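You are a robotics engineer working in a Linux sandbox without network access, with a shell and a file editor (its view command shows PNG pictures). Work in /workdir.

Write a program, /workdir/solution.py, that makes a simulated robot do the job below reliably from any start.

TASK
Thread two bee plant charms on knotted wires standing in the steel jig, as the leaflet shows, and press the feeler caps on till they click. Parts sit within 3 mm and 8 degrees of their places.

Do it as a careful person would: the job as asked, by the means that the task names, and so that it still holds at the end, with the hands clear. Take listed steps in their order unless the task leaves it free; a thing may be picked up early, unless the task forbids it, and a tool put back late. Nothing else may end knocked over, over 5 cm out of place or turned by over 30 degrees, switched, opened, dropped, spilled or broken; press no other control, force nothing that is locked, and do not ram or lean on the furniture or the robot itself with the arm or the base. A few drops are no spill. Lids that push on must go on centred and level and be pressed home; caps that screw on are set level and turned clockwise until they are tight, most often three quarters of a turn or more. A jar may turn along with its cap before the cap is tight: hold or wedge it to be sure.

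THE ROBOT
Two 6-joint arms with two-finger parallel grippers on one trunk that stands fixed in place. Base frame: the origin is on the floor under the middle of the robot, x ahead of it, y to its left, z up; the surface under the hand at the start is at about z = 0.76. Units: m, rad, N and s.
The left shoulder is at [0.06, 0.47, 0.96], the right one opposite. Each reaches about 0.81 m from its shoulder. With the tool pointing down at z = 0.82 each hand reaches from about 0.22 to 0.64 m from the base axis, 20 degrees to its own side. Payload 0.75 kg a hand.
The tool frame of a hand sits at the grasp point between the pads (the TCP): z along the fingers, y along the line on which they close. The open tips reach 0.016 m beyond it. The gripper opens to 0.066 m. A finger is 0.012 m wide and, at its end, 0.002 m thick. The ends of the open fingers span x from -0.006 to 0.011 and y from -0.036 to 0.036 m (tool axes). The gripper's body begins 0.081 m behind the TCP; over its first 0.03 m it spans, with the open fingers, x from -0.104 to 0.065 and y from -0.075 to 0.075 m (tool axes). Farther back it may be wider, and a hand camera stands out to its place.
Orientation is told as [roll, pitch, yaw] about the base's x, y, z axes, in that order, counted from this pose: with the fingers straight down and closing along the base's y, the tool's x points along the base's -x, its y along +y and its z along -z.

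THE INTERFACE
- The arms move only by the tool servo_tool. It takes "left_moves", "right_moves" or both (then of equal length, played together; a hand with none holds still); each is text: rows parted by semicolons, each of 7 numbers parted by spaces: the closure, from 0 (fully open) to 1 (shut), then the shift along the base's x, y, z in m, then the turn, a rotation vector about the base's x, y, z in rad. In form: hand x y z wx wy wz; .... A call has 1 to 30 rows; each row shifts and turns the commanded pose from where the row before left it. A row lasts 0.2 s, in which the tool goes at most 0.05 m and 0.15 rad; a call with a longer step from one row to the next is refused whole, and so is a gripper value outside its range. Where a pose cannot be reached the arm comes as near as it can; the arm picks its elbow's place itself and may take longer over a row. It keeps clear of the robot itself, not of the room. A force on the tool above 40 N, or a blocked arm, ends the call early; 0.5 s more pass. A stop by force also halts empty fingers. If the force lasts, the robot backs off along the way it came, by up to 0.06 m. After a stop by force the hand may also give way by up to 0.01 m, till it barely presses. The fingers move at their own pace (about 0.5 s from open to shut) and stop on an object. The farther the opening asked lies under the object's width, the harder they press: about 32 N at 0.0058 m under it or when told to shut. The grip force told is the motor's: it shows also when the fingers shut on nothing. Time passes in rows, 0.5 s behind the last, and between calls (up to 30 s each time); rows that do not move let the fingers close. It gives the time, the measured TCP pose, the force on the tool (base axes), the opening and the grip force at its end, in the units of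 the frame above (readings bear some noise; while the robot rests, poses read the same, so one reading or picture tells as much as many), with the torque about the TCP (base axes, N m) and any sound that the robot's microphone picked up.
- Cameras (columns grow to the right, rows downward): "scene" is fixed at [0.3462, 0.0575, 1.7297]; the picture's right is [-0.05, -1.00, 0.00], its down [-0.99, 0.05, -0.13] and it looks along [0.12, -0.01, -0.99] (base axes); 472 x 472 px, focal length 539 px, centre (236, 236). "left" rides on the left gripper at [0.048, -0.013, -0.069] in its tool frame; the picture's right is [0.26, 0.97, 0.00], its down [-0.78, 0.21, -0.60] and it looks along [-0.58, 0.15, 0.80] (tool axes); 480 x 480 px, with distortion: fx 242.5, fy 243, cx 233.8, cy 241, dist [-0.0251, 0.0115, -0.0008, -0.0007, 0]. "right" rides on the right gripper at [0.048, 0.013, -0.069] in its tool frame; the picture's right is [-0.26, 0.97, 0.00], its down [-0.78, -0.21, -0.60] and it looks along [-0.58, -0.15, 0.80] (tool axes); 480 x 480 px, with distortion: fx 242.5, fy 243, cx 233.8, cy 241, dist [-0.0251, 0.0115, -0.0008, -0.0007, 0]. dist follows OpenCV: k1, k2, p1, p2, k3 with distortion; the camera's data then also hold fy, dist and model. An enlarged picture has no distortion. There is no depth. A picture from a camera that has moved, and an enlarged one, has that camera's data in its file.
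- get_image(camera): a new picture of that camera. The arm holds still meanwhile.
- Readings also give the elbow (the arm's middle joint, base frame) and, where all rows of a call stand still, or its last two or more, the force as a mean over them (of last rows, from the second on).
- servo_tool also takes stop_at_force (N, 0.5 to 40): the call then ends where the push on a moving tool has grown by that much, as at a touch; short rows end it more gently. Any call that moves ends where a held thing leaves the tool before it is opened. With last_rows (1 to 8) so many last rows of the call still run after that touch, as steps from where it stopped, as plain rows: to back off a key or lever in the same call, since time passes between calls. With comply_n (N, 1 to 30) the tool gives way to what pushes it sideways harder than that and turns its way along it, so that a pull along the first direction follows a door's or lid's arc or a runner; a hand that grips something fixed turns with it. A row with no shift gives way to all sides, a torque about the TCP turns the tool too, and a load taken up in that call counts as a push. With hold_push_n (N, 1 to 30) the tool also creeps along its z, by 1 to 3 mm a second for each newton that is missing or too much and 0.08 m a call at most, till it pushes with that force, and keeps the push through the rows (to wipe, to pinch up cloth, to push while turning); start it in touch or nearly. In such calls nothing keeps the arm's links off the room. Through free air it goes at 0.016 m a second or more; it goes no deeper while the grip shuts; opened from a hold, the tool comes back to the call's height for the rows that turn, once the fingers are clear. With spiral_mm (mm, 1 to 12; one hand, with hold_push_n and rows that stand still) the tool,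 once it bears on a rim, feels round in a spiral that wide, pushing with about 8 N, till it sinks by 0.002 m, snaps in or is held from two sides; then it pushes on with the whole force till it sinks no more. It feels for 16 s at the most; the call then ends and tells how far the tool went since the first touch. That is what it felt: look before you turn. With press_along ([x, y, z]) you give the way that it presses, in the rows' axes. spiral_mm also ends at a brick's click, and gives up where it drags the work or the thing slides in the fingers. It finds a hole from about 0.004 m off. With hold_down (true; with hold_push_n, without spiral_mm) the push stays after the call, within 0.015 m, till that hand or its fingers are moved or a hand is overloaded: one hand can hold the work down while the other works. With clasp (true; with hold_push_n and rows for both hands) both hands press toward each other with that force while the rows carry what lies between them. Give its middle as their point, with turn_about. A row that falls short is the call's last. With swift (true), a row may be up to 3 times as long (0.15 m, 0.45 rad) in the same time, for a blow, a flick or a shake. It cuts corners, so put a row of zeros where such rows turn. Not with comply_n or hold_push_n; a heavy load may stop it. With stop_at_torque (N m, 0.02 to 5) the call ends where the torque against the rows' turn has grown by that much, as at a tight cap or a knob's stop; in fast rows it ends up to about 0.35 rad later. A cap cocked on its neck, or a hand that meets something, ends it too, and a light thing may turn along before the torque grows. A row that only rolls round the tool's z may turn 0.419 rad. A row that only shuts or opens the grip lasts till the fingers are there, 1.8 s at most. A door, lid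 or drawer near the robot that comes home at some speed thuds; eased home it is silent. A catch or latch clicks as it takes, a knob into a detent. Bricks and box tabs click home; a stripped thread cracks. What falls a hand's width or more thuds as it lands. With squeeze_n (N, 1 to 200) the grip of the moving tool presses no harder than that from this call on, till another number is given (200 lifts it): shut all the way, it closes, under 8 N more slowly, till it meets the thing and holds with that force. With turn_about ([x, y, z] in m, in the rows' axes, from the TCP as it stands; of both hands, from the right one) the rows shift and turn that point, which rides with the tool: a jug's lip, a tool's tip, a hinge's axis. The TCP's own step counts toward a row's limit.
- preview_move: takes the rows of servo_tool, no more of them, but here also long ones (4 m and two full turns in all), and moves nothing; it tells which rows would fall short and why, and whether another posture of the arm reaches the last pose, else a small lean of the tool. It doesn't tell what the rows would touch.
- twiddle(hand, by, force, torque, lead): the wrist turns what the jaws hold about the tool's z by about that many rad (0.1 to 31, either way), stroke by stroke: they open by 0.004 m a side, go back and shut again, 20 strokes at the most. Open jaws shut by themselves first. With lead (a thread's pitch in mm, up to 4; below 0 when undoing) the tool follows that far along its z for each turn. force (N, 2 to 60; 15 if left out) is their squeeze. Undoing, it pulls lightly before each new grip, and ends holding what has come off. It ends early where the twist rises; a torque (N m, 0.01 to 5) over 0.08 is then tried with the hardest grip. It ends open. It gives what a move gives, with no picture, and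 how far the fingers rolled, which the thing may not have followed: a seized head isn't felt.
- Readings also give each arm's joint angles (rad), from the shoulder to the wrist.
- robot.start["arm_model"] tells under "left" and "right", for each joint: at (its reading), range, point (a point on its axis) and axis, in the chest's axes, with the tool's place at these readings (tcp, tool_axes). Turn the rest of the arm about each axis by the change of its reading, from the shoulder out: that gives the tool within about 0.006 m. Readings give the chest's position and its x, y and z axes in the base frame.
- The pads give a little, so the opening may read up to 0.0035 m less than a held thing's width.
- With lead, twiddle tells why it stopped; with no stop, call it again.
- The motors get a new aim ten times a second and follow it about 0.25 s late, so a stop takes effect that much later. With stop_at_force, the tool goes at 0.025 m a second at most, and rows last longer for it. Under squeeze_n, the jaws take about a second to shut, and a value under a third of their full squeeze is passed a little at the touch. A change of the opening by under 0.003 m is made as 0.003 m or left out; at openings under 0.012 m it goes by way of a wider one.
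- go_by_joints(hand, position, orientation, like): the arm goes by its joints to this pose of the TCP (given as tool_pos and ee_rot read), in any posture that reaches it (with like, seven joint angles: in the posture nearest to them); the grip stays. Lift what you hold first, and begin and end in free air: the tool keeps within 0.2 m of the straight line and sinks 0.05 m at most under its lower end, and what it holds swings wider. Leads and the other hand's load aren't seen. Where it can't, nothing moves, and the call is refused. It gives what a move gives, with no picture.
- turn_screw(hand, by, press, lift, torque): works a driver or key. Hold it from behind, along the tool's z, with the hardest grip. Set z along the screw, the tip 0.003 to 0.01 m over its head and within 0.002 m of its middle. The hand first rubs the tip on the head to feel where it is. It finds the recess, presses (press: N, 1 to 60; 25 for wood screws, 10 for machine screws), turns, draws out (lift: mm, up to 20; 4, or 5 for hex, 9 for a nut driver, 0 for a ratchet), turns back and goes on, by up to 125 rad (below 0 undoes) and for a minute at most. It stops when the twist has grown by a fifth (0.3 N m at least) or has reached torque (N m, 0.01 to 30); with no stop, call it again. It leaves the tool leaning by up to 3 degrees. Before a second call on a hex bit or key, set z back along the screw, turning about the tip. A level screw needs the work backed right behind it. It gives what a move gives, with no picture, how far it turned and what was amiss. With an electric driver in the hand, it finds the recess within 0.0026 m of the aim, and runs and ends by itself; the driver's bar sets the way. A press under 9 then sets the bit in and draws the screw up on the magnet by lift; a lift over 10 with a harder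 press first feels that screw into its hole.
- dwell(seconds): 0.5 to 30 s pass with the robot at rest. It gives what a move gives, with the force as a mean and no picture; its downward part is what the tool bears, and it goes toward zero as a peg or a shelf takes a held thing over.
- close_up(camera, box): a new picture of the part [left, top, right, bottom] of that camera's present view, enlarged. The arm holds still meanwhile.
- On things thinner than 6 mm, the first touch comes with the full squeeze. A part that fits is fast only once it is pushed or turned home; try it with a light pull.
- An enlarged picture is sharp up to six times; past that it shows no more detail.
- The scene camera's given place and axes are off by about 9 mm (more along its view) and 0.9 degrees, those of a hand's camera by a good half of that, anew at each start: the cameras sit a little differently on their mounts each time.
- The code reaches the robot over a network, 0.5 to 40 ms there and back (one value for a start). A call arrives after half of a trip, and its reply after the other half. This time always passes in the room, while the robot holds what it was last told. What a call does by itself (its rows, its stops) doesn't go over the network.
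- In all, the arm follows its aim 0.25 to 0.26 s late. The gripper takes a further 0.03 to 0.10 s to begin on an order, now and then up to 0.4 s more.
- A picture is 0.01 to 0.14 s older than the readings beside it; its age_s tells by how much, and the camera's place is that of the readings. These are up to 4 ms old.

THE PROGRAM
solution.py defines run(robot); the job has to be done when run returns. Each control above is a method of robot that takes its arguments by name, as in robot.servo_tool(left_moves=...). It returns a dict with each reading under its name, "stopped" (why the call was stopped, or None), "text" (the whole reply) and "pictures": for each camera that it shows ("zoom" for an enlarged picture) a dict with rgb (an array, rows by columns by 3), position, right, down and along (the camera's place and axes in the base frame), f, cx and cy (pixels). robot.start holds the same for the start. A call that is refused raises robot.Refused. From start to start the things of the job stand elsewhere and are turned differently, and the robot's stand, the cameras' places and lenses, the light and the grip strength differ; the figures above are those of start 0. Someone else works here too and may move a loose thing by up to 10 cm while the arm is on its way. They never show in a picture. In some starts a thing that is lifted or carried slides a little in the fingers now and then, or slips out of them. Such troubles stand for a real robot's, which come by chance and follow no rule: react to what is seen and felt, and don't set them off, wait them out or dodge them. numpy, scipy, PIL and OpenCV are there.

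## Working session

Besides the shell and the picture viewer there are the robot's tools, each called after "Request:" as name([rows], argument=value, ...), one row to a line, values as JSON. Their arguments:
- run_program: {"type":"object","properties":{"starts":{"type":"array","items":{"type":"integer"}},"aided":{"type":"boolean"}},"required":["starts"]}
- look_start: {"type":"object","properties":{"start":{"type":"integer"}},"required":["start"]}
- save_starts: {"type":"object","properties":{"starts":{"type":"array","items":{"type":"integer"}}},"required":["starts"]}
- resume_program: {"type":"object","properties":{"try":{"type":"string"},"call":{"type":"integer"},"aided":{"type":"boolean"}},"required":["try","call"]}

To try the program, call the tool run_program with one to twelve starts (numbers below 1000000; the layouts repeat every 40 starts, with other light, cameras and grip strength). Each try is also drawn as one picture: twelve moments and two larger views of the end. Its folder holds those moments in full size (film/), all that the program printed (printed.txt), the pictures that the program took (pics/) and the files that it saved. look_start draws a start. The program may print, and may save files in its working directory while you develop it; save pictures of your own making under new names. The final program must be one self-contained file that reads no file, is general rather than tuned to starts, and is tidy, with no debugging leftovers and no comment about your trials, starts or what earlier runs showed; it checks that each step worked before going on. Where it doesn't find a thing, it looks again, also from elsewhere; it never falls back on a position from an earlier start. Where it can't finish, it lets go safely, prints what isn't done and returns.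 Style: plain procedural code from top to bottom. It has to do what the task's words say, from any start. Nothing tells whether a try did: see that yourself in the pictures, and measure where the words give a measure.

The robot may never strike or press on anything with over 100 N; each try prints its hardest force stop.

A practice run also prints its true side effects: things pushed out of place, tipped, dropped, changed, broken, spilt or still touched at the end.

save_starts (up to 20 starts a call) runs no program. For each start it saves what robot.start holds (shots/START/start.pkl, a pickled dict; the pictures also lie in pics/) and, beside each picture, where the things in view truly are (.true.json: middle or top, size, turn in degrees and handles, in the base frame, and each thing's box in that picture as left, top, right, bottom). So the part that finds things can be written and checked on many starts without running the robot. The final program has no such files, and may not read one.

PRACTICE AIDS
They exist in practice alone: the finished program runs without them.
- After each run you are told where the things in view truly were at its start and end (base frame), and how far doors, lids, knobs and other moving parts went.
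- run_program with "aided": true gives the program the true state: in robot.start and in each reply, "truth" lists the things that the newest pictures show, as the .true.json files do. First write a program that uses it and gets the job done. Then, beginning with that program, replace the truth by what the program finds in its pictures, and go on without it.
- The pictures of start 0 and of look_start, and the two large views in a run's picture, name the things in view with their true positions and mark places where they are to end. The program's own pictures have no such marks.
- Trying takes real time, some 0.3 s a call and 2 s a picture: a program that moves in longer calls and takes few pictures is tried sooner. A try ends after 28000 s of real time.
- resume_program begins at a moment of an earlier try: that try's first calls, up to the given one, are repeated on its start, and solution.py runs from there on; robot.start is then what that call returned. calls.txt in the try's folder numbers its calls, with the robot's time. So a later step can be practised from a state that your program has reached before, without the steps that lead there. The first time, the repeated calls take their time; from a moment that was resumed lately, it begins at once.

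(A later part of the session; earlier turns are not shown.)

```bash
cd /workdir; cat src/40_grips.py src/50_handle.py src/dev_hooks.py dev/xh.py dev/x5.py
```

```text
# ---------------------------------------------------------------- choosing grips

HOLES = np.array([[10.0, 35.0], [10.0, -35.0]])
WIRE_TOP = 135.3
ROUND = ("wire", "tail", "body", "collar")  # parts that may sit at any turn about the wire
ORDER = ("wire", "tail", "body", "collar", "wings", "head", "cap")
# Height of each part's origin in the finished charm.
SEATS = dict(wire=WIRE_TOP, tail=73.4, body=89.4, collar=104.3, wings=112.3, head=122.3, cap=133.6)


def level_angle(pose):
    """The turn about a part's own z that brings its y level."""
    return np.arctan2(pose[2, 1], pose[2, 0]) if abs(pose[2, 2]) < 0.9 else 0.0


def make_grips(kind, pose):
    """All the ways to hold a part: its pose in the tool frame, its width, a cost, and whether the hole stays free."""
    if kind == "wings":
        ways = [(spin(2, angle), 9, 0, True) for angle in (np.pi / 2, -np.pi / 2)]
        ways += [(shift(4.55 * UP) @ spin(2, angle), 55, 1.5, True) for angle in (0, np.pi)]
        ways += [(spin(0, angle), 8.1, 0, False) for angle in (np.pi / 2, -np.pi / 2)]
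    else:
        height, width = dict(wire=(np.mean(KNOT), 5.4), tail=(1.8, 12)).get(kind) or (0, 2 * max(r for _, r in PROFILES[kind]))
        ways = [(shift(height * UP) @ spin(2, angle), width, 0, True) for angle in level_angle(pose) + np.radians(np.arange(0, 360, 12))]
    pitches = spin(1, np.radians(np.arange(0, 360, 7.5)))
    pads = [((0, 0, -0.8), 0), ((0, 0, 0.5), 0.25), ((1.5, 0, 0.5), 0.4), ((-1.5, 0, 0.5), 0.4)]
    grips = [(shift(PAD + pad) @ pitches @ inverse(way), width, cost + extra, free) for way, width, cost, free in ways for pad, extra in pads]
    return dict(grip=np.vstack([row[0] for row in grips]),
                **{name: np.repeat([row[column] for row in grips], len(pitches)) for column, name in ((1, "width"), (2, "cost"), (3, "free"))})


def strain(joints):
    """A cost for postures near the ends of the joints' ranges; infinite where there is no posture."""
    room = np.minimum(joints - JOINT_LOW, JOINT_HIGH - joints)
    return np.nan_to_num(4 * np.maximum(0.25 - room, 0).sum(-1), nan=np.inf)


def reach_cost(hand, tools, openings, things, lifts=(0, 12, 35), need=(0.4, 3.0), load=None):
    """The cost of coming straight down to each tool pose. Less room than need[0] is barred, more than need[1] is free."""
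    joints = np.array([joints_for(hand, shift(lift * UP) @ tools) for lift in lifts])
    cost = np.where(np.ptp(joints, axis=0).max(-1) < 0.6, strain(joints).max(0), np.inf)
    for opening in np.unique(openings):
        tried = np.isfinite(cost) & (openings == opening)
        if tried.any():
            room = clearance(hand, joints[:, tried], opening, things, load).min(0)
            cost[tried] += np.where(room < need[0], np.inf, 2 * np.maximum(1 - room / need[1], 0) ** 2)
    return cost


def pick_cost(hand, kind, pose, grips, things):
    """For each grip, the cost of taking or laying down a part at a pose, and how wide the fingers open for it."""
    tools, costs, spares = pose @ inverse(grips["grip"]), [], np.array([9.0, 6.0, 3.5])
    lifts = (0, 12, 35) if kind != "wire" else (0, 20, 45)
    for spare, extra in zip(spares, (0, 0.3, 1.2)):
        costs.append(reach_cost(hand, tools, grips["width"] + spare, things, lifts) + extra)
    return np.min(costs, 0), grips["width"] + spares[np.argmin(costs, 0)]


def thread_cost(hand, kind, hole, grips, things):
    """For each grip, the cost of threading a part at a hole of the jig, and the part's turn about the wire for it."""
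    turns = np.radians(np.arange(0, 360, 12) if kind in ROUND else [0] if kind == "head" else [0, 180])
    attitudes = np.round(grips["grip"][:, :3, 2] if kind in ROUND else grips["grip"][:, :3, :3].reshape(-1, 9), 3)
    _, firsts, which = np.unique(np.c_[attitudes + 0.0, grips["width"]], axis=0, return_index=True, return_inverse=True)
    tools = (shift([*HOLES[hole], SEATS[kind]]) @ spin(2, turns))[:, None] @ inverse(grips["grip"][firsts])
    rise = 45 if kind == "wire" else WIRE_TOP + 15 - PROFILES[kind][0][0] - SEATS[kind]
    openings = np.tile(grips["width"][firsts] + 4, len(turns))
    costs = reach_cost(hand, tools.reshape(-1, 4, 4), openings, things, (1, rise / 2, rise), (0.5, 6)).reshape(len(turns), -1)
    sight = unit(carry(tools, PAD) - carry(tools, ARM[hand]["mount"][:3, 3]))
    costs += (np.maximum(-np.degrees(np.arcsin(sight[..., 2])) - 15, 0) / 30) ** 2 + 4 * np.maximum(tools[..., 2, 2] + 0.3, 0)
    best = tools[costs.argmin(0), np.arange(len(firsts))][which] @ grips["grip"]
    return np.where(grips["free"], costs.min(0)[which], np.inf), np.arctan2(best[:, 1, 0], best[:, 0, 0])


# ---------------------------------------------------------------- looking at parts, taking and threading them

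SURE = 0.55  # the edge score from which a fit is believed


def middle_of(thing):
    return carry(thing["pose"], dict(wire=np.mean(KNOT), wings=3, cap=5).get(thing["kind"], 0) * UP)


def span_of(thing):
    return dict(wire=75, wings=72, cap=40).get(thing["kind"], 34) + 2 * thing.get("doubt", 0)


def look_from_elsewhere(hand, thing, views, elevations=(25, 75), facing=np.zeros(3)):
    """One more close picture of a thing, from a side that the given views don't cover; None if there is no such place."""
    at = middle_of(thing)
    joints, cameras = viewpoints(hand, at, (115, 190), elevations, span_of(thing) * 0.6, [thing])
    sides = unit(cameras - at)
    cost = 0.35 * effort(hand, joints) + length(cameras - at) / 80 - sides @ facing
    for view in views:
        cost += 4 * np.exp(5 * (np.abs(sides @ unit(view["pose"][:3, 3] - at)) - 1))
    for choice in np.argsort(cost)[:40:10]:
        if travel(hand, joints[choice]):
            return look(hand, at, span_of(thing))
    return None


def nearer_hand(place):
    return "left" if carry(inverse(ARM["left"]["base"]), place)[1] > 0 else "right"


def inspect(thing):
    """Finds the exact pose of a thing that lies about where it is thought to be."""
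    hand, views = nearer_hand(thing["pose"][:3, 3]), []
    park(OTHER[hand])
    for count in range(3 if thing["kind"] == "head" else 2):
        view = look_from_elsewhere(hand, thing, views, (20, 75) if thing["kind"] != "wire" else (5, 35))
        views += [view] if view else []
    if thing["kind"] == "wire":
        fit = fit_wire(thing, views, [0.4] * len(views), 0.025, 2)
    else:
        fit = identify(thing["kind"], thing["pose"][:3, 3], views, [0.5] * len(views), (thing["doubt"] + 2, thing["doubt"] + 2, 4), [thing])
    mark(views, thing["kind"], fit); log("inspect", thing["kind"], show(fit["pose"]), round(fit["score"], 2))  #DEV
    thing.update(pose=fit["pose"], doubt=0, views=views)
    return fit["score"] > SURE


def fit_wire(wire, views, slacks, lean, spread, without=()):
    """The pose of a standing wire, which may have leant over by some angle since it was last seen."""
    foot, fits = wire["pose"] @ shift([0, 0, 12 - WIRE]), []
    for angle, size in [(0, 0)] + [(angle, size) for size in (lean / 2, lean) for angle in np.arange(8) * np.pi / 4 + size]:
        guess = foot @ spin(2, angle) @ spin(1, size) @ spin(2, -angle) @ shift([0, 0, WIRE - 12])
        fits.append(refine("wire", guess, views, slacks, (0.008, 0.008, 0.001, spread, spread, 0.7), [wire, *without], (0.8, 0.6, 0.4, 0.3)))
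    return max(fits, key=lambda fit: fit["evidence"])


def refit(thing, views, slacks, reach=2.0, turn=0.1):
    """The pose of a thing that may have shifted by up to reach since it was last seen."""
    kind, pose = thing["kind"], thing["pose"]
    if kind == "wire":
        shifts = [pose] + [shift(place) @ pose for place in turned([(0, reach / 2), (0, reach)], 6)]
        fit = max((refine(kind, guess, views, slacks, (turn / 4, turn / 4, 0.001, reach, reach, reach), [thing]) for guess in shifts), key=lambda fit: fit["evidence"])
    else:
        guesses = [pose] + search(kind, [pose], views, (reach,) * 3, [thing], ((1, turn),))
        fit = max((refine(kind, guess, views, slacks, (turn,) * 3 + (reach / 2,) * 3, [thing]) for guess in guesses), key=lambda fit: fit["evidence"])
    mark(views, kind, fit); log("  refit", kind, show(fit["pose"]), twist_between(pose, fit["pose"]) * [57, 57, 57, 1, 1, 1], round(fit["score"], 2), round(fit["evidence"]))  #DEV
    return fit


def rise(hand, height, careful=0.0):
    """Lifts the tool straight up, the first part of the way in small steps."""
    start = tool_pose(hand)
    if careful:
        glide(hand, PAD, carry(start, PAD) + careful * UP, 4, 2)
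    return straight(hand, shift(height * UP) @ start)


def take(hand, thing, grip, opening, squeeze):
    """Picks a thing up with a grip. False if it isn't there or isn't held."""
    kind, arm = thing["kind"], ARM[hand]
    set_fingers(hand, opening)
    away = UP if kind != "wire" else unit((thing["pose"] @ inverse(grip))[:3, 2] * [-1, -1, -0.5])
    if not travel(hand, joints_for(hand, shift(32 * away) @ thing["pose"] @ inverse(grip))):
        return False
    views = thing["views"][-2:]
    for height in (20, 0):
        view = look(hand, middle_of(thing), span_of(thing))
        fit = refit(thing, views + [view], [0.7] * len(views) + [0.02], 2.5 if height else 1.2, 0.04)
        thing["pose"] = fit["pose"]
        if height:
            straight(hand, shift(height * away) @ thing["pose"] @ inverse(grip))
            glide(hand, PAD, carry(thing["pose"] @ inverse(grip), PAD) + 9 * away, 4, 2, -away)
    point = carry(inverse(thing["pose"] @ inverse(grip)), middle_of(thing) if kind == "wire" else thing["pose"][:3, 3])
    miss = glide(hand, point, carry(thing["pose"] @ inverse(grip), point), 3.0, 0.8, -away)
    log("  at grip", kind, carry(inverse(tool_pose(hand)), carry(thing["pose"] @ inverse(grip), point)) - point)  #DEV
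    set_fingers(hand, 0, squeeze)
    thing["grip"], arm["held"] = inverse(tool_pose(hand)) @ thing["pose"], thing
    log("  shut", arm["opening"], STATE["reply"][hand + "_finger_force"])  #DEV
    rise(hand, 45 if kind == "wire" else 32, 28 if kind == "wire" else 8)
    thing["pose"] = tool_pose(hand) @ thing["grip"]
    fit = refit(thing, [look(hand, middle_of(thing), span_of(thing))], [0.02], 1.5, 0.1)
    thing["pose"], thing["grip"] = fit["pose"], inverse(tool_pose(hand)) @ fit["pose"]
    return fit["score"] > SURE


def watch(hand, at, thing):
    """Brings a hand's camera to a place from which it sees what the other hand holds and the point below it."""
    holder = OTHER[hand]
    joints, cameras = viewpoints(hand, at - 6 * UP, (120, 210), (0, 35), 30, STATE["things"], 9000)
    sides = unit(cameras - at)
    own = unit(camera_pose(holder)[:3, 3] - at)
    cost = 0.2 * effort(hand, joints) + length(cameras - at) / 100 + 1.5 * sides[:, 2] + 2 * (unit(sides[:, :2]) @ unit(own[:2])) ** 2
    solids = screens(dict(camera=hand, arms={holder: (ARM[holder]["joints"], ARM[holder]["opening"])}), [thing])
    marks = np.vstack([carry(thing["pose"], SHAPES[thing["kind"]]["pieces"][0][0][::7]) if thing["kind"] != "wire" else at, at + np.outer([-3, 0, 3], UP)])
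    for choice in np.argsort(cost)[:150]:
        blocked = hidden(cameras[choice], marks, solids).any(1)
        cost[choice] += 4 * blocked[:-3].mean() + 3 * blocked[-3:].mean() - 100
    return any(travel(hand, joints[choice]) for choice in np.argsort(cost)[:20:5])


def corrected(views, fit):
    """The views, each shifted by the offset that a fit found for it."""
    return [dict(view, centre=view["centre"] + offset * scale_at(view, fit["pose"][:3, 3])) for view, offset in zip(views, fit["offsets"])]


def measure(hand, thing, wire, reach):
    """Looks with both hands and updates the grip of the held part and the pose of the wire below it."""
    thing["pose"] = tool_pose(hand) @ thing["grip"]
    at = (middle_of(thing) + wire["pose"][:3, 3]) / 2 - 4 * UP
    views = [look(camera, at, span_of(thing) + 14) for camera in (hand, OTHER[hand])]
    for view in views:
        view["centre"] = view["centre"] + thing.get("offsets", {}).get(view["camera"], 0) * scale_at(view, at)
    fit = refit(thing, views, [0.02, reach / 2], reach, 0.08)
    thing["offsets"] = {view["camera"]: offset + thing.get("offsets", {}).get(view["camera"], 0) for view, offset in zip(views, fit["offsets"])}
    thing["pose"], thing["grip"] = fit["pose"], inverse(tool_pose(hand)) @ fit["pose"]
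    views = corrected(views, fit)
    found = fit_wire(wire, views, [0.02, 0.02], reach / 100, 1)
    mark(views, "wire", found); log("  wire", show(found["pose"]), round(found["score"], 2), round(found["evidence"]), "offset", thing["offsets"][OTHER[hand]])  #DEV
    wire["pose"] = found["pose"]


def upright(place, turn):
    return shift(place) @ spin(2, turn)


def press(hand, tip):
    """Presses straight down, ever harder, until there is a click."""
    arm = ARM[hand]
    start, force = carry(tool_pose(hand), tip), 0
    for _ in range(14):
        place, per_joint = tip_slopes(hand, tip)
        back = arm["base"][:3, :3].T @ (start - place) * [0.6, 0.6, 0]
        aim = arm["aim"] + per_joint @ (-3.0 * UP) / STIFFNESS + np.linalg.solve(jacobian(hand, arm["aim"]), np.r_[0, 0, 0, back])
        done = send_aims(hand, np.linspace(arm["aim"], aim, 3)[1:])
        log("   press", carry(tool_pose(hand), tip) - start, STATE["reply"][hand + "_force"], STATE["reply"][hand + "_torque"], show(tool_pose(hand) @ arm["held"]["grip"]))  #DEV
        look(OTHER[hand], start, 50)  #DEV
        if not done or "click" in STATE["reply"]["text"] or STATE["reply"][hand + "_force"][2] > 30:
            break
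    log(STATE["reply"]["text"][-600:])  #DEV
    relax(hand)


def thread(hand, thing, wire, hole, turn, stop=None):
    kind, arm = thing["kind"], ARM[hand]
    mouth = PROFILES[kind][0][0] * UP
    thing["offsets"] = {}
    if not travel(hand, joints_for(hand, upright(wire["pose"][:3, 3] + 22 * UP - mouth, turn) @ inverse(thing["grip"]))):
        return False
    thing["pose"] = tool_pose(hand) @ thing["grip"]
    release = SEATS[kind] + (12 if kind in ROUND else 1.5)
    arm["sweep"] = [joints_for(hand, upright([*HOLES[hole], z], turn) @ inverse(thing["grip"])) for z in np.linspace(release, 175, 4)]
    arm["sweep"] = [q for q in arm["sweep"] if not np.isnan(q[0])]
    watch(OTHER[hand], wire["pose"][:3, 3] + 7 * UP, thing)
    arm["sweep"] = []
    measure(hand, thing, wire, 3.0)
    straight(hand, upright(wire["pose"][:3, 3] + 14 * UP - mouth, turn) @ inverse(thing["grip"]))
    glide(hand, carry(thing["grip"], mouth), wire["pose"][:3, 3] + 6 * UP, 3, 1.5, -UP)
    measure(hand, thing, wire, 1.2)
    top, tip = wire["pose"][:3, 3], carry(thing["grip"], mouth)
    log("  entered", glide(hand, tip, top - 6 * UP, 2.5, 1.5, -UP))
    measure(hand, thing, wire, 2.0)
    log("  in", carry(inverse(wire["pose"]), carry(thing["pose"], mouth)))  #DEV
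    if kind == "cap":
        press(hand, thing["grip"][:3, 3])
        measure(hand, thing, wire, 2.0)
    else:
        goal = carry(wire["pose"], (release - WIRE_TOP) * UP) + (wire["pose"][:3, 2] - UP) * (release - JIG_TOP) * -0.5
        log("  lowered", glide(hand, thing["grip"][:3, 3], goal, 5, 1.5))
    log("  seated", show(tool_pose(hand) @ thing["grip"]), STATE["reply"][hand + "_force"])  #DEV
    thing["pose"] = tool_pose(hand) @ thing["grip"]
    look(OTHER[hand], middle_of(thing), 80)
    let_go(hand, thing, WIRE_TOP + 25 - thing["pose"][2, 3])
    thing["pose"] = upright([*HOLES[hole], SEATS[kind]], turn)
    refit(thing, [look(OTHER[hand], middle_of(thing), 80), look(hand, middle_of(thing), 80)], [0.7, 0.7], 2.5, 0.15)
    return True


def let_go(hand, thing, height, spare=6):
    if pushed(hand, 4):
        relax(hand)
    set_fingers(hand, ARM[hand]["opening"] + spare)
    ARM[hand]["held"] = None
    rise(hand, height, 8)


def stand_wire(hand, wire, hole, turn):
    end = np.array([0, 0, -WIRE])
    mouth = np.r_[HOLES[hole], JIG_TOP]
    if not travel(hand, joints_for(hand, upright(mouth + 22 * UP - end, turn) @ inverse(wire["grip"]))):
        return False
    wire["pose"] = tool_pose(hand) @ wire["grip"]
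    ARM[hand]["sweep"] = [joints_for(hand, shift(-z * UP) @ tool_pose(hand)) for z in (22, 46)]
    watch(OTHER[hand], mouth + 12 * UP, wire)
    ARM[hand]["sweep"] = []
    views = [look(camera, mouth + 35 * UP, 85) for camera in (hand, OTHER[hand])]
    fit = refit(wire, views, [0.02, 1.0], 2.0, 0.15)
    wire["grip"] = inverse(tool_pose(hand)) @ fit["pose"]
    straight(hand, upright(mouth + 12 * UP - end, turn) @ inverse(wire["grip"]))
    tip = carry(wire["grip"], end)
    glide(hand, tip, mouth + 4 * UP, 3, 1.5, -UP)
    for camera in (hand, OTHER[hand]): look(camera, mouth + 5 * UP, 30)
    glide(hand, tip, mouth - 22 * UP, 3, 1.5, -UP)
    look(OTHER[hand], mouth + 30 * UP, 85)
    wire["pose"] = tool_pose(hand) @ wire["grip"]
    set_fingers(hand, ARM[hand]["opening"] + 10)
    ARM[hand]["held"] = None
    straight(hand, shift(32 * unit(tool_pose(hand)[:3, 2] * [-1, -1, -0.5])) @ tool_pose(hand))
    wire["pose"] = upright([*HOLES[hole], WIRE_TOP], turn)
    views = [look(OTHER[hand], mouth + 50 * UP, 110), look(hand, mouth + 50 * UP, 100)]
    fit = fit_wire(wire, views, [0.7, 0.7], 0.03, 2)
    mark(views, "wire", fit); log("  stands", show(fit["pose"]), round(fit["score"], 2))  #DEV
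    wire["pose"] = fit["pose"]
    return True
import pickle, time
np.set_printoptions(precision=2, suppress=True, linewidth=200, legacy="1.25")
TRACE, VIEWS, LOGF = [], [], []
def log(*a):
    LOGF.append("%6.1f v%d " % (STATE["reply"]["clock"] if "reply" in STATE else 0, len(VIEWS)) + " ".join(str(x) for x in a))
    open("log.txt", "w").write("\n".join(LOGF) + "\n")
def keep(view, **more):
    v = dict(view, rgb=cv2.imencode(".png", np.uint8(view["rgb"]))[1], clock=STATE["reply"]["clock"], **more)
    v["cal"] = {h: {k: ARM[h][k] for k in ("base", "offsets", "mount")} for h in HANDS}
    view["n"] = v["n"] = len(VIEWS)
    VIEWS.append(v)
def dump(**more):
    pickle.dump(dict(views=VIEWS, trace=TRACE, arm=ARM, state={k: v for k, v in STATE.items() if k not in ("robot", "reply")}, **more), open("dump.pkl", "wb"))

def note(hand, reply):
    import re
    if reply["stopped"]: log("STOPPED", hand, reply["stopped"])
    new = set(reply) - STATE.setdefault("keys", set(reply)); STATE["keys"] |= new
    if new: log("KEYS", {k: reply[k] for k in new})
    m = re.findall(r"[^.\n]*(?:click|thud|sound|hear|short)[^.\n]*", reply["text"])
    if m: log("TEXT", m)
def show(pose):
    return "%s yaw %.1f tilt %.1f" % (pose[:3, 3], np.degrees(np.arctan2(pose[1, 0], pose[0, 0])), np.degrees(np.arccos(np.clip(pose[2, 2], -1, 1))))
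def mark(views, kind, fit):
    for v, o in zip(views, fit["offsets"]):
        if "n" in v: VIEWS[v["n"]].setdefault("marks", []).append((kind, fit["pose"], o + (v["centre"] - VIEWS[v["n"]]["centre"]) / scale_at(v, fit["pose"][:3, 3]), fit["score"]))
def go(hand, *a):
    q = joints_for(hand, pointing(*a))
    if np.isnan(q[0]): log("unreachable", hand, a); return False
    return travel(hand, q)
def boot(robot):
    wake(robot)
    for h in HANDS: park(h)
    for h in HANDS:
        calibrate_arm(h)
        park(h)
def truth(name=None):
    tr = STATE["reply"].get("truth", [])
    b = STATE.setdefault("tb", [np.array(t["centre"]) * 1e3 * [1, 1, 0] + [0, 0, 760] for t in STATE["robot"].start["truth"] if t["name"] == "pin board"][0])
    return [(t["name"], np.array(t["centre"]) * 1e3 - b, t.get("yaw"), t.get("tilt")) for t in tr if name is None or name in t["name"]]
def ttruth(name):
    STATE["robot"].get_image(camera="scene")
    r = STATE["robot"].get_image(camera="scene")
    return [(t["name"], (np.array(t["centre"]) * 1e3 - STATE["tb"]), t.get("yaw"), t.get("tilt")) for t in r.get("truth", []) if name in t["name"]]
KIND={'tail bead':'tail','collar bead':'collar','striped body bead':'body','eyed head bead':'head','eyelet with wings':'wings','feeler cap':'cap','knotted twin wire':'wire'}
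def from_truth(robot):
    truth(); r = robot.get_image(camera="scene"); things = []
    for t in r["truth"]:
        if t["name"] in KIND:
            c = np.array(t["centre"]) * 1e3 - STATE["tb"]; k = KIND[t["name"]]
            if k == "wire": c = np.array([54, 95 * np.sign(c[1]), 133.3])
            things.append(dict(kind=k, pose=shift(c), doubt=dict(wire=2, cap=7, wings=7).get(k, 2)))
    STATE["things"] = things
def do(kind, hole, wires, squeeze=10, which=None):
    cands = [t for t in STATE["things"] if t["kind"] == kind and "hole" not in t]
    thing = max(cands, key=lambda t: t["pose"][1, 3] * HOLES[hole][1] + (t["pose"][2, 3] > 8) * 1e6 * (kind == "wings")) if which is None else cands[which]
    log("=====", kind, hole)
    inspect(thing)
    grips = make_grips(kind, thing["pose"]); best = []
    t0 = time.process_time()
    for hand in HANDS:
        obs = np.vstack([bench()] + [thing_boxes(t) for t in STATE["things"] if t is not thing])
        a, openings = pick_cost(hand, kind, thing["pose"], grips, obs)
        obs = np.vstack([bench()] + [thing_boxes(t) for t in STATE["things"] if t is not thing and not (t.get("hole") == hole and t["kind"] == "wire")])
        b, turns = thread_cost(hand, kind, hole, grips, obs)
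        c = a + b + grips["cost"]; i = c.argmin(); best.append((c[i], hand, i, openings[i], turns[i], a[i], b[i], np.isfinite(a).sum(), np.isfinite(b).sum()))
    log(best, time.process_time() - t0)
    c, hand, i, opening, turn = min(best)[:5]
    if not np.isfinite(c):
        return do(kind, hole, wires, squeeze, [t is thing for t in cands].index(False)) if which is None else False
    park(OTHER[hand]); T = thing["pose"] @ inverse(grips["grip"][i]); log("tool z", T[:3, 2], "x", T[:3, 0], "width", grips["width"][i])
    ok = take(hand, thing, grips["grip"][i], opening, squeeze if grips["width"][i] < 50 else 4)
    log("took", ok)
    if kind == "wire": stand_wire(hand, thing, hole, turn); wires[hole] = thing
    else: thread(hand, thing, wires[hole], hole, turn)
    thing["hole"] = hole
    dump()
    return hand, thing
def run(robot):
    try:
        boot(robot); from_truth(robot); wires = {}
        for kind in ORDER: do(kind, 0, wires)
    finally: dump()
```

View /workdir/start0/pics/000_scene.png

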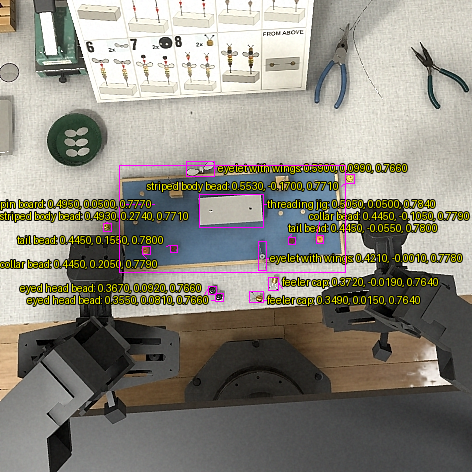

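```bash
cd /workdir; ls -la --time-style=full-iso runs | tail -22; for d in runs/023*; do echo $d; ls $d; wc -l $d/calls.txt; ls $d/pics | wc -l; tail -3 $d/calls.txt | cut -c1-200; done
```

```text
drwxr-xr-x  4 agent agent 4096 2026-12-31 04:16:38.258266897 +0000 011_start0
drwxr-xr-x  4 agent agent 4096 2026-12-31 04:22:16.586281167 +0000 012_start0
drwxr-xr-x  4 agent agent 4096 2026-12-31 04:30:27.402301869 +0000 013_start0
drwxr-xr-x  4 agent agent 4096 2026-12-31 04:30:31.974302062 +0000 013_start3
drwxr-xr-x  4 agent agent 4096 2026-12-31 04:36:12.810316438 +0000 014_start0
drwxr-xr-x  4 agent agent 4096 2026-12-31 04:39:28.202324679 +0000 015_start2
drwxr-xr-x  4 agent agent 4096 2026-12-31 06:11:10.414556753 +0000 016_start2
drwxr-xr-x  4 agent agent 4096 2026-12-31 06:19:57.762578996 +0000 017_start0
drwxr-xr-x  4 agent agent 4096 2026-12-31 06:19:55.686578908 +0000 017_start13
drwxr-xr-x  4 agent agent 4096 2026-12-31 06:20:06.014579344 +0000 017_start3
drwxr-xr-x  4 agent agent 4096 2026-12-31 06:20:00.018579091 +0000 017_start4
drwxr-xr-x  4 agent agent 4096 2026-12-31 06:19:23.682577558 +0000 017_start7
drwxr-xr-x  4 agent agent 4096 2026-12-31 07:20:05.294731155 +0000 018_start2
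drwxr-xr-x  4 agent agent 4096 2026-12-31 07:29:42.774755513 +0000 019_start2
drwxr-xr-x  4 agent agent 4096 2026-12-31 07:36:40.230773120 +0000 020_start1
drwxr-xr-x  4 agent agent 4096 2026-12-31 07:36:36.714772972 +0000 020_start2
drwxr-xr-x  4 agent agent 4096 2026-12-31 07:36:39.938773108 +0000 020_start4
drwxr-xr-x  4 agent agent 4096 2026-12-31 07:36:39.650773096 +0000 020_start6
drwxr-xr-x  4 agent agent 4096 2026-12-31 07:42:05.294786831 +0000 021_start6
drwxr-xr-x  4 agent agent 4096 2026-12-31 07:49:35.390805815 +0000 022_start6
drwxr-xr-x  4 agent agent 4096 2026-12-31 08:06:48.190849377 +0000 023_start1
drwxr-xr-x  4 agent agent 4096 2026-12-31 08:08:18.730853196 +0000 023_start2
runs/023_start1
calls.txt
dump.pkl
film
film.png
log.txt
pics
printed.txt
solution.py
543 runs/023_start1/calls.txt
236
541 785.7 s servo_tool
542 785.7 s close_up
543 785.8 s close_up
runs/023_start2
calls.txt
dump.pkl
film
film.png
log.txt
pics
printed.txt
solution.py
587 runs/023_start2/calls.txt
232
585 840.0 s servo_tool
586 840.0 s close_up
587 840.0 s close_up
```

```bash
cd /workdir; cat dev/dv.py dev/d1.py dev/b1.py; grep -v "glide\|refit\|KEYS" runs/023_start1/log.txt | cut -c1-220 | tail -60
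```

```text
from lib import *
import glob
def load(run,start=None):
    f=sorted(glob.glob(f'/workdir/runs/{int(run):03d}_start{"*" if start is None else start}/dump.pkl'))[0]
    D=pickle.load(open(f,'rb')); ARM.update(D['arm']); STATE.update(D['state'])
    for v in D['views']: v['png']=v['rgb']; v['rgb']=None
    return D
def V(D,n):
    v=dict(D['views'][n]); v['rgb']=np.float32(cv2.imdecode(v['png'],1)); return v
def img(v,gamma=1): return np.ascontiguousarray(np.uint8(255*(v['rgb'][...,::-1]/255)**gamma))
def dots(im,uv,col=(0,0,255),r=1):
    for u in np.reshape(uv,(-1,2)):
        if np.isfinite(u).all() and abs(u).max()<5000: cv2.circle(im,tuple(np.int32(u*16)),r*16 if r>=1 else int(r*16),col,-1,cv2.LINE_AA,4)
def sheet(ims,n=4,labels=None,flip=True,size=480,f='/workdir/dev/m.png'):
    W=np.zeros((size*((len(ims)+n-1)//n),size*min(n,len(ims)),3),'uint8')
    for k,i in enumerate(ims):
        i=cv2.resize(i,(size,size),interpolation=cv2.INTER_AREA); i=np.ascontiguousarray(i[::-1,::-1]) if flip else i
        if labels is not None: cv2.putText(i,str(labels[k]),(3,14),0,0.45,(0,0,0),3); cv2.putText(i,str(labels[k]),(3,14),0,0.45,(0,255,255),1)
        W[size*(k//n):size*(k//n+1),size*(k%n):size*(k%n+1)]=i
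    cv2.imwrite(f,W)
def rect(v,origin,ex,ez,half,size=640,gamma=0.8,step=2):
    g=(np.arange(size)+0.5)/size*2*half-half
    P=origin+g[None,:,None]*ex-g[:,None,None]*ez
    im=sample(v['rgb'],project(v,P)); im=np.ascontiguousarray(np.uint8(255*(im[...,::-1].clip(0,255)/255)**gamma))
    for a in range(-int(half)//step*step,int(half)+1,step):
        for b in range(-int(half)//step*step,int(half)+1,step):
            cv2.circle(im,(int((a+half)/2/half*size),int((b+half)/2/half*size)),2 if a==0 or b==0 else 1,(0,0,255) if a%10 or b%10 else (0,255,0),-1)
    return im
if __name__=='__main__':
    import sys
    D=load(sys.argv[1],sys.argv[2]); ns=eval(sys.argv[3]); g=float(sys.argv[4]) if len(sys.argv)>4 else 1; sz=int(sys.argv[5]) if len(sys.argv)>5 else 480
    ns=[n for n in ns if n<len(D['views'])]; STATE['things']=[]
    def marked(n):
        v=V(D,n); im=img(v,g)
        for h in HANDS: ARM[h].update(v['cal'][h])
        last={}
        for kind,T,o,sc in v.get('marks',[]): last.setdefault(kind,(T,o))
        for kind,(T,o) in last.items():
            px=outline(v,SHAPES[kind],T,screens(v),0.7)[1]; dots(im,px+o*scale_at(v,T[:3,3]),(0,0,255) if kind!='wire' else (0,255,0),1)
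        return im
    sheet([marked(n) for n in ns],1920//sz,labels=list(ns),size=sz)
from dv import *
import sys
D=load(sys.argv[1],sys.argv[2]); t0,t1=map(float,sys.argv[3:5]); prev={}
for h,tw,aim,q,t,st,F,op,ff in D['trace']:
    if t0<=t<=t1 and h in prev:
        a0,q0=prev[h]
        print('%.1f'%t,h[0],'cmd',tw[3:].round(1),'daim',((aim-a0)*1e3).round(0),'dq',((q-q0)*1e3).round(0),'pad',carry(tool_pose(h,q),PAD).round(1),'F',np.array(F).round(0),op)
    prev[h]=(aim,q)
print('q',q0)
import json,glob,numpy as np
ab={'striped body bead':'B','eyelet with wings':'W','eyed head bead':'H','feeler cap':'C'}
for s in range(20):
    T={}
    for f in glob.glob(f'shots/{s}/pics/*.true.json'):
        for t in json.load(open(f))['things']: T[(t['name'],tuple(t['centre']))]=t
    yb=[t['centre'][1] for t in T.values() if t['name']=='pin board'][0]
    o=[]
    for k in ab:
        for t in T.values():
            if t['name']==k:
                c=t['centre']; d=np.hypot(c[0]-.06,.47-abs(c[1]))
                o.append('%s(%d,%d,%d t%d d%d)'%(ab[k],c[0]*1e3-495,(c[1]-yb)*1e3,c[2]*1e3-760,t['tilt'],d*100))
    print(s,yb,' '.join(o))
 546.7 v67   wire [ 11.83  32.77 135.62] yaw -84.0 tilt 1.6 0.75 57 offset [ 0.36 -0.14]
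 551.8 v69   wire [ 11.68  32.48 135.5 ] yaw -84.0 tilt 1.7 0.76 61 offset [ 0.49 -0.15]
 563.1 v69   entered False
 563.1 v71   wire [ 11.56  32.48 135.54] yaw -84.0 tilt 1.6 0.78 62 offset [0.42 0.07]
 563.1 v71   in [-0.51  1.28  3.01]
 575.2 v71   lowered False
 575.2 v71   seated [ 10.17  33.99 119.08] yaw -178.8 tilt 1.6 [-1.9, 2.2, 0.5]
 581.3 v74 ===== head 0
 605.7 v77 inspect head [-21.67 168.51  16.75] yaw 153.6 tilt 0.8 0.8
 605.7 v77 [(2.2777252875226646, 'left', 4540, 22.52, -3.810086688822052e-18, 0.8421567718121843, 1.0355685157104801, 965, 268), (inf, 'right', 0, 22.52, 0.0, inf, inf, 14, 212)] 3.5433383559999925
 605.7 v77 tool z [ 0.19  0.47 -0.86] x [-0.29 -0.81 -0.51] width 13.52
 621.7 v79   at grip head [0.41 0.19 0.12]
 623.2 v79   shut 13.100000000000001 9.1
 632.7 v80 took True
 651.5 v82   wire [ 11.24  33.47 135.59] yaw -84.0 tilt 1.2 0.73 27 offset [-0.8 -0.1]
 653.1 v84   wire [ 11.08  33.11 135.59] yaw -84.0 tilt 1.0 0.75 33 offset [-0.8  -0.23]
 655.7 v84   entered False
 655.7 v86   wire [ 12.34  32.9  135.57] yaw -84.0 tilt 1.5 0.75 33 offset [-1.03 -0.37]
 655.7 v86   in [ 0.7  -0.83 -0.47]
 657.5 v86   lowered False
 657.5 v86   seated [ 11.95  31.32 141.1 ] yaw 0.1 tilt 2.0 [-1.8, 2.0, 5.7]
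 659.5 v87 TEXT ['heard: thud']
 665.3 v89 ===== cap 0
 683.6 v91 inspect cap [ 93.87 129.54   6.23] yaw -175.6 tilt 87.2 0.82
 683.6 v91 [(inf, 'left', 0, 19.939999999999998, -1.1959576697659807e-17, inf, inf, 0, 1192), (inf, 'right', 0, 19.939999999999998, -1.1959576697659807e-17, inf, inf, 0, 1352)] 1.4861715619999956
 683.6 v91 ===== cap 0
 708.9 v93 inspect cap [-98.84 -28.07   5.42] yaw -108.5 tilt 104.6 0.84
 708.9 v93 [(inf, 'left', 0, 19.939999999999998, -6.824007887855e-20, inf, inf, 1, 1200), (3.4652123512465094, 'right', 3011, 16.939999999999998, 3.141592653589793, 2.2873864207507437, 0.7778259304957656, 32, 1336)] 6.37
 708.9 v93 tool z [ 0.12  0.36 -0.93] x [0.3  0.88 0.38] width 10.94
 731.2 v95   at grip cap [-0.69  0.07  1.25]
 732.5 v95   shut 10.6 11.2
 736.3 v96 took True
 743.9 v98   wire [ 12.14  34.34 135.58] yaw -84.0 tilt 1.5 0.89 27 offset [0. 0.]
 753.9 v100   wire [ 11.69  35.1  135.6 ] yaw -84.0 tilt 1.3 0.88 21 offset [0. 0.]
 765.9 v100   entered False
 765.9 v102   wire [  9.55  34.88 135.73] yaw -84.0 tilt 0.6 0.87 23 offset [0. 0.]
 765.9 v102   in [ 0.38  2.24 11.81]
 768.0 v102    press [-0.07 -0.25 -0.34] [0.7, 0.0, -0.7] [-0.02, -0.13, -0.04] [ 11.74  34.61 152.45] yaw 179.5 tilt 0.5
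 769.2 v103    press [-0.51 -0.88 -2.48] [0.0, 0.7, 1.1] [-0.01, -0.13, -0.05] [ 11.29  33.98 150.31] yaw 179.3 tilt 1.0
 770.3 v104    press [-0.71 -1.99 -9.02] [0.1, -0.7, 1.0] [-0.04, -0.04, -0.01] [ 11.09  32.86 143.76] yaw 179.2 tilt 1.2
 771.5 v105    press [ -1.32  -1.57 -12.18] [0.0, -2.0, 4.1] [0.02, -0.04, 0.05] [ 10.48  33.28 140.61] yaw 179.4 tilt 1.5
 773.3 v106    press [ -1.55  -1.87 -18.8 ] [-1.2, -1.6, 5.8] [-0.04, -0.09, -0.01] [ 10.26  32.98 133.98] yaw 179.4 tilt 2.0
 774.4 v107    press [ -1.56  -1.66 -25.08] [-0.9, -0.4, 6.4] [-0.05, -0.1, -0.07] [ 10.25  33.19 127.71] yaw 179.3 tilt 2.4
 775.6 v108 STOPPED right stopped in row 3 (right hand): the held thing left the tool; the commanded pose is now the measured one
 775.6 v108    press [ -3.25  -2.36 -36.81] [-1.1, 0.1, 3.0] [0.08, -0.06, -0.07] [  8.56  32.5  115.98] yaw 178.8 tilt 4.1
 775.6 v109 left_elbow: [0.0709, 0.4599, 1.2652]
right_tool_pos: [0.4843, -0.0187, 0.8773]
right_ee_rot: [-0.03, -1.324, 0.133]
right_force: [-1.1, 0.1, 3.0]
right_torque: [0.08, -0.06, -0.07]
right_opening: 0.0011
right_finger_force: 11.7
right_joint angles: [1.079, 0.826, 0.0, 1.449, -1.77, 0.96, 2.25]
right_elbow: [0.1829, -0.24, 1.1201]
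right joints allow a turn about the tool's z of: [0.698, -5.236]
chest position: [-0.0, -0.0, 0.9601]
chest axes: [[1.0, 0.0, 0.0], [0.0, 1.0, 0.0], [0.0, 0.0, 1.0]]
stopped in row 3 (right hand): the held thing left the tool; the commanded pose is now the measured one
 776.6 v111   wire [ 10.83  34.24 135.73] yaw -84.0 tilt 0.3 0.77 19 offset [0. 0.]
 776.6 v111   seated [  8.15  33.95 116.62] yaw 171.8 tilt 12.7 [-0.6, -1.2, -1.6]
```

```bash
cd /workdir; python dev/b1.py; cat dev/sim.py | head -50
```

```text
0 0.05 B(58,-220,11 t0 d57) B(-2,224,11 t0 d47) W(-74,-51,18 t3 d59) W(95,49,6 t108 d64) H(-140,31,6 t0 d48) H(-128,41,6 t0 d48) C(-146,-35,4 t105 d53) C(-123,-69,4 t105 d54)
1 -0.05 B(-140,138,11 t0 d48) B(21,221,11 t0 d54) W(-95,212,9 t0 d45) W(-116,-102,9 t0 d45) H(-144,15,6 t0 d52) H(-20,167,16 t0 d54) C(-101,-34,4 t105 d51) C(93,135,6 t87 d65)
2 -0.05 B(94,-130,11 t0 d60) B(-110,184,11 t0 d46) W(-132,-20,9 t0 d50) W(-97,-13,4 t111 d52) H(-145,29,6 t0 d53) H(-103,76,6 t0 d55) C(-117,-119,4 t105 d43) C(-123,125,4 t105 d50)
3 -0.05 B(-101,115,7 t85 d52) B(-10,-186,21 t0 d48) W(-132,119,9 t0 d50) W(-108,-59,4 t90 d48) H(17,-138,16 t0 d53) H(-140,48,6 t99 d55) C(-5,100,14 t105 d60) C(36,-189,14 t107 d52)
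4 0.05 B(-75,222,7 t95 d41) B(8,-255,11 t0 d51) W(-99,-3,4 t90 d54) W(-64,-225,9 t0 d47) H(-131,-55,6 t0 d55) H(103,31,6 t180 d66) C(-79,-71,14 t113 d57) C(-136,104,4 t105 d43)
5 -0.05 B(-20,-122,21 t0 d51) B(76,124,21 t0 d64) W(68,28,19 t0 d67) W(-56,-216,9 t0 d43) H(-92,236,6 t0 d44) H(26,-163,16 t0 d52) C(31,212,4 t105 d55) C(-149,25,4 t105 d52)
6 -0.05 B(-111,-185,11 t0 d40) B(-84,-138,20 t0 d45) W(96,134,4 t90 d65) W(-95,25,5 t111 d56) H(-55,-48,16 t0 d53) H(-131,-2,6 t0 d51) C(74,235,4 t105 d58) C(76,-48,14 t105 d63)
7 0.05 B(-111,116,11 t0 d44) B(65,32,21 t0 d63) W(-128,206,9 t0 d37) W(96,-159,6 t101 d64) H(-137,-28,6 t81 d53) H(-105,51,6 t0 d49) C(-91,-86,7 t83 d55) C(-137,12,4 t105 d50)
8 -0.05 B(98,64,7 t85 d70) B(-16,-145,21 t0 d50) W(-79,231,9 t0 d45) W(-69,10,19 t1 d56) H(-115,160,6 t0 d48) H(-148,-82,6 t0 d44) C(-141,111,4 t105 d50) C(-119,-39,4 t105 d49)
9 0.05 B(-139,6,11 t0 d50) B(69,-212,11 t0 d59) W(0,192,14 t90 d49) W(66,168,14 t90 d56) H(68,-14,16 t0 d66) H(-33,-246,6 t0 d48) C(-130,-126,4 t105 d49) C(95,-154,7 t80 d64)
10 -0.05 B(68,60,21 t0 d68) B(75,-18,21 t0 d64) W(-109,154,4 t90 d49) W(-115,10,4 t116 d53) H(35,243,6 t0 d54) H(31,-156,16 t0 d53) C(-96,73,6 t87 d56) C(-133,-180,4 t105 d38)
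11 0.05 B(39,190,21 t0 d52) B(96,136,7 t93 d60) W(-76,90,19 t0 d48) W(76,-23,18 t2 d67) H(125,-209,6 t0 d64) H(25,-227,6 t0 d54) C(-90,-65,7 t79 d57) C(-77,-238,4 t105 d45)
12 -0.05 B(66,144,21 t0 d62) B(20,170,21 t0 d57) W(77,26,18 t18 d67) W(-9,-230,4 t116 d46) H(-74,11,16 t0 d56) H(-120,-57,6 t0 d47) C(-94,207,4 t105 d46) C(-70,-238,4 t105 d40)
13 -0.05 B(-40,257,11 t0 d47) B(62,-213,7 t85 d53) W(-92,58,14 t19 d57) W(-146,-1,9 t0 d50) H(-116,-90,6 t0 d45) H(69,2,16 t0 d65) C(-114,234,4 t105 d42) C(68,-63,14 t105 d61)
14 -0.05 B(71,68,21 t0 d67) B(-109,-92,11 t0 d46) W(-97,225,9 t0 d44) W(-113,-52,9 t0 d48) H(-63,184,16 t0 d50) H(-43,-228,6 t0 d43) C(94,-141,6 t86 d59) C(33,-228,4 t105 d50)
15 -0.05 B(-144,-91,11 t0 d43) B(-129,-18,11 t0 d50) W(-71,0,18 t20 d55) W(-133,-203,9 t0 d37) H(-103,70,6 t0 d55) H(-100,-113,6 t0 d45) C(-66,206,7 t83 d48) C(79,-19,14 t112 d65)
16 -0.05 B(-111,192,11 t0 d46) B(-112,150,11 t0 d49) W(-126,-40,9 t0 d48) W(96,-37,5 t110 d65) H(-146,-163,6 t0 d38) H(-45,10,16 t0 d58) C(79,219,4 t105 d59) C(-114,105,4 t105 d52)
17 0.0 B(66,249,11 t0 d54) B(108,-132,7 t95 d63) W(-48,210,7 t102 d46) W(-94,-214,4 t90 d42) H(-150,41,6 t0 d51) H(-114,-155,6 t0 d44) C(-95,13,4 t105 d56) C(-102,-93,4 t105 d50)
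18 -0.05 B(84,-128,20 t0 d59) B(108,-188,7 t95 d59) W(-141,-23,9 t0 d49) W(-17,-236,9 t0 d45) H(-62,24,16 t0 d57) H(-124,-198,6 t0 d38) C(-14,139,14 t105 d56) C(91,125,7 t83 d65)
19 0.05 B(96,104,7 t109 d61) B(35,-229,11 t0 d55) W(56,196,17 t14 d53) W(-94,1,6 t106 d53) H(2,213,6 t0 d48) H(-50,66,16 t0 d52) C(60,-132,14 t105 d62) C(-78,-189,14 t110 d48)
import lib
from lib import *
import sys
R=np.random.default_rng(1); TR={}
def fake(hand,twists,**o):
    t=TR[hand]
    for r in list(twists)+[np.zeros(6)]*2:
        t['C']=nudged(t['C'],r); e=twist_between(t['Cd'],t['C'])
        t['Cd']=frame(t['C'][:3,:3] if length(e[:3])>0.011 else t['Cd'][:3,:3],t['C'][:3,3])
        t['n']=0.75*t['n']+R.normal(0,t['jit']*0.66,3)
        a=solve_joints(hand,shift(t['n'])@t['Cd']); hang,pl=sag(hand,t['q']); pl=pl/ARM[hand]['play']*t['play']
        t['q']=np.clip(t['q'],a+hang-pl,a+hang+pl)
    ARM[hand]['joints']=t['q']+R.normal(0,0.2e-3,6); TR['n']+=1; TR['path'].append(carry(tool_pose(hand,t['q']),PAD)); return True
lib.send_rows=fake; lib.log=lambda *a:None; STATE['reply']={'left_force':[0,0,0]}
def trial(pose,dest):
    h='left'; ARM[h]=dict(base=shift([-495,R.choice([-50,0,50]),-760]),offsets=np.zeros(6),play=PLAY.copy(),unsure=np.array([np.diag([0,(s*p)**2]) for p,s in zip(PLAY,(0.3,.1,.1,.2,.15,.2))]))
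    q=joints_for(h,pose)
    if np.isnan(q[0]): return None
    TR.update(n=0,path=[]); TR[h]=dict(q=q.copy(),play=PLAY*np.r_[R.uniform(.7,1.45),R.uniform(.85,1.15,5)],n=np.zeros(3),jit=R.uniform(.35,.7))
    ARM[h]['joints']=q.copy(); a=q-sag(h,q)[0]+R.choice([-1,1],6)*TR[h]['play']*0.9; TR[h]['C']=TR[h]['Cd']=links(h,a)[2]; ARM[h]['aim']=a+R.normal(0,2e-3,6); settle_aim(h)
    top=carry(pose,PAD)-[*R.normal(0,2,2),22]
    straight(h,shift(top+14*UP-carry(pose,PAD))@pose); n0=TR['n']
    glide(h,PAD,top+6*UP,3,1.5,-UP); z1=TR['path'][-1][2]-top[2]; top=top+[*R.normal(0,0.4,2),0]; n1=TR['n']
    ok=glide(h,PAD,top-6*UP,dest,1.5,-UP); P=np.array(TR['path'][n1-1:])-top; z=np.minimum.accumulate(P[:,2])
    lat=length([np.interp(0.5,-z,P[:,0]),np.interp(0.5,-z,P[:,1])])
    return lat,z1,P[-1,2],n1-n0,TR['n']-n1,ok,length(P[2:,:2]).max()
for stride in map(float,sys.argv[1:]):
    O=[]
    while len(O)<120:
        r=trial(pointing((10,R.choice([-35,35]),165),R.uniform(-100,-10),R.uniform(30,70)),stride)
        if r: O.append(r)
    O=np.array(O,float); print(stride,'lat',np.percentile(O[:,0],[50,80,95,100]),'z1',np.percentile(O[:,1],[0,5,50,95]),'zend',np.percentile(O[:,2],[0,5,50,95,100]),'steps',O[:,3:5].mean(0),'ok',O[:,5].mean(),'max',np.percentile(O[:,6],[50,95,100]))
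```

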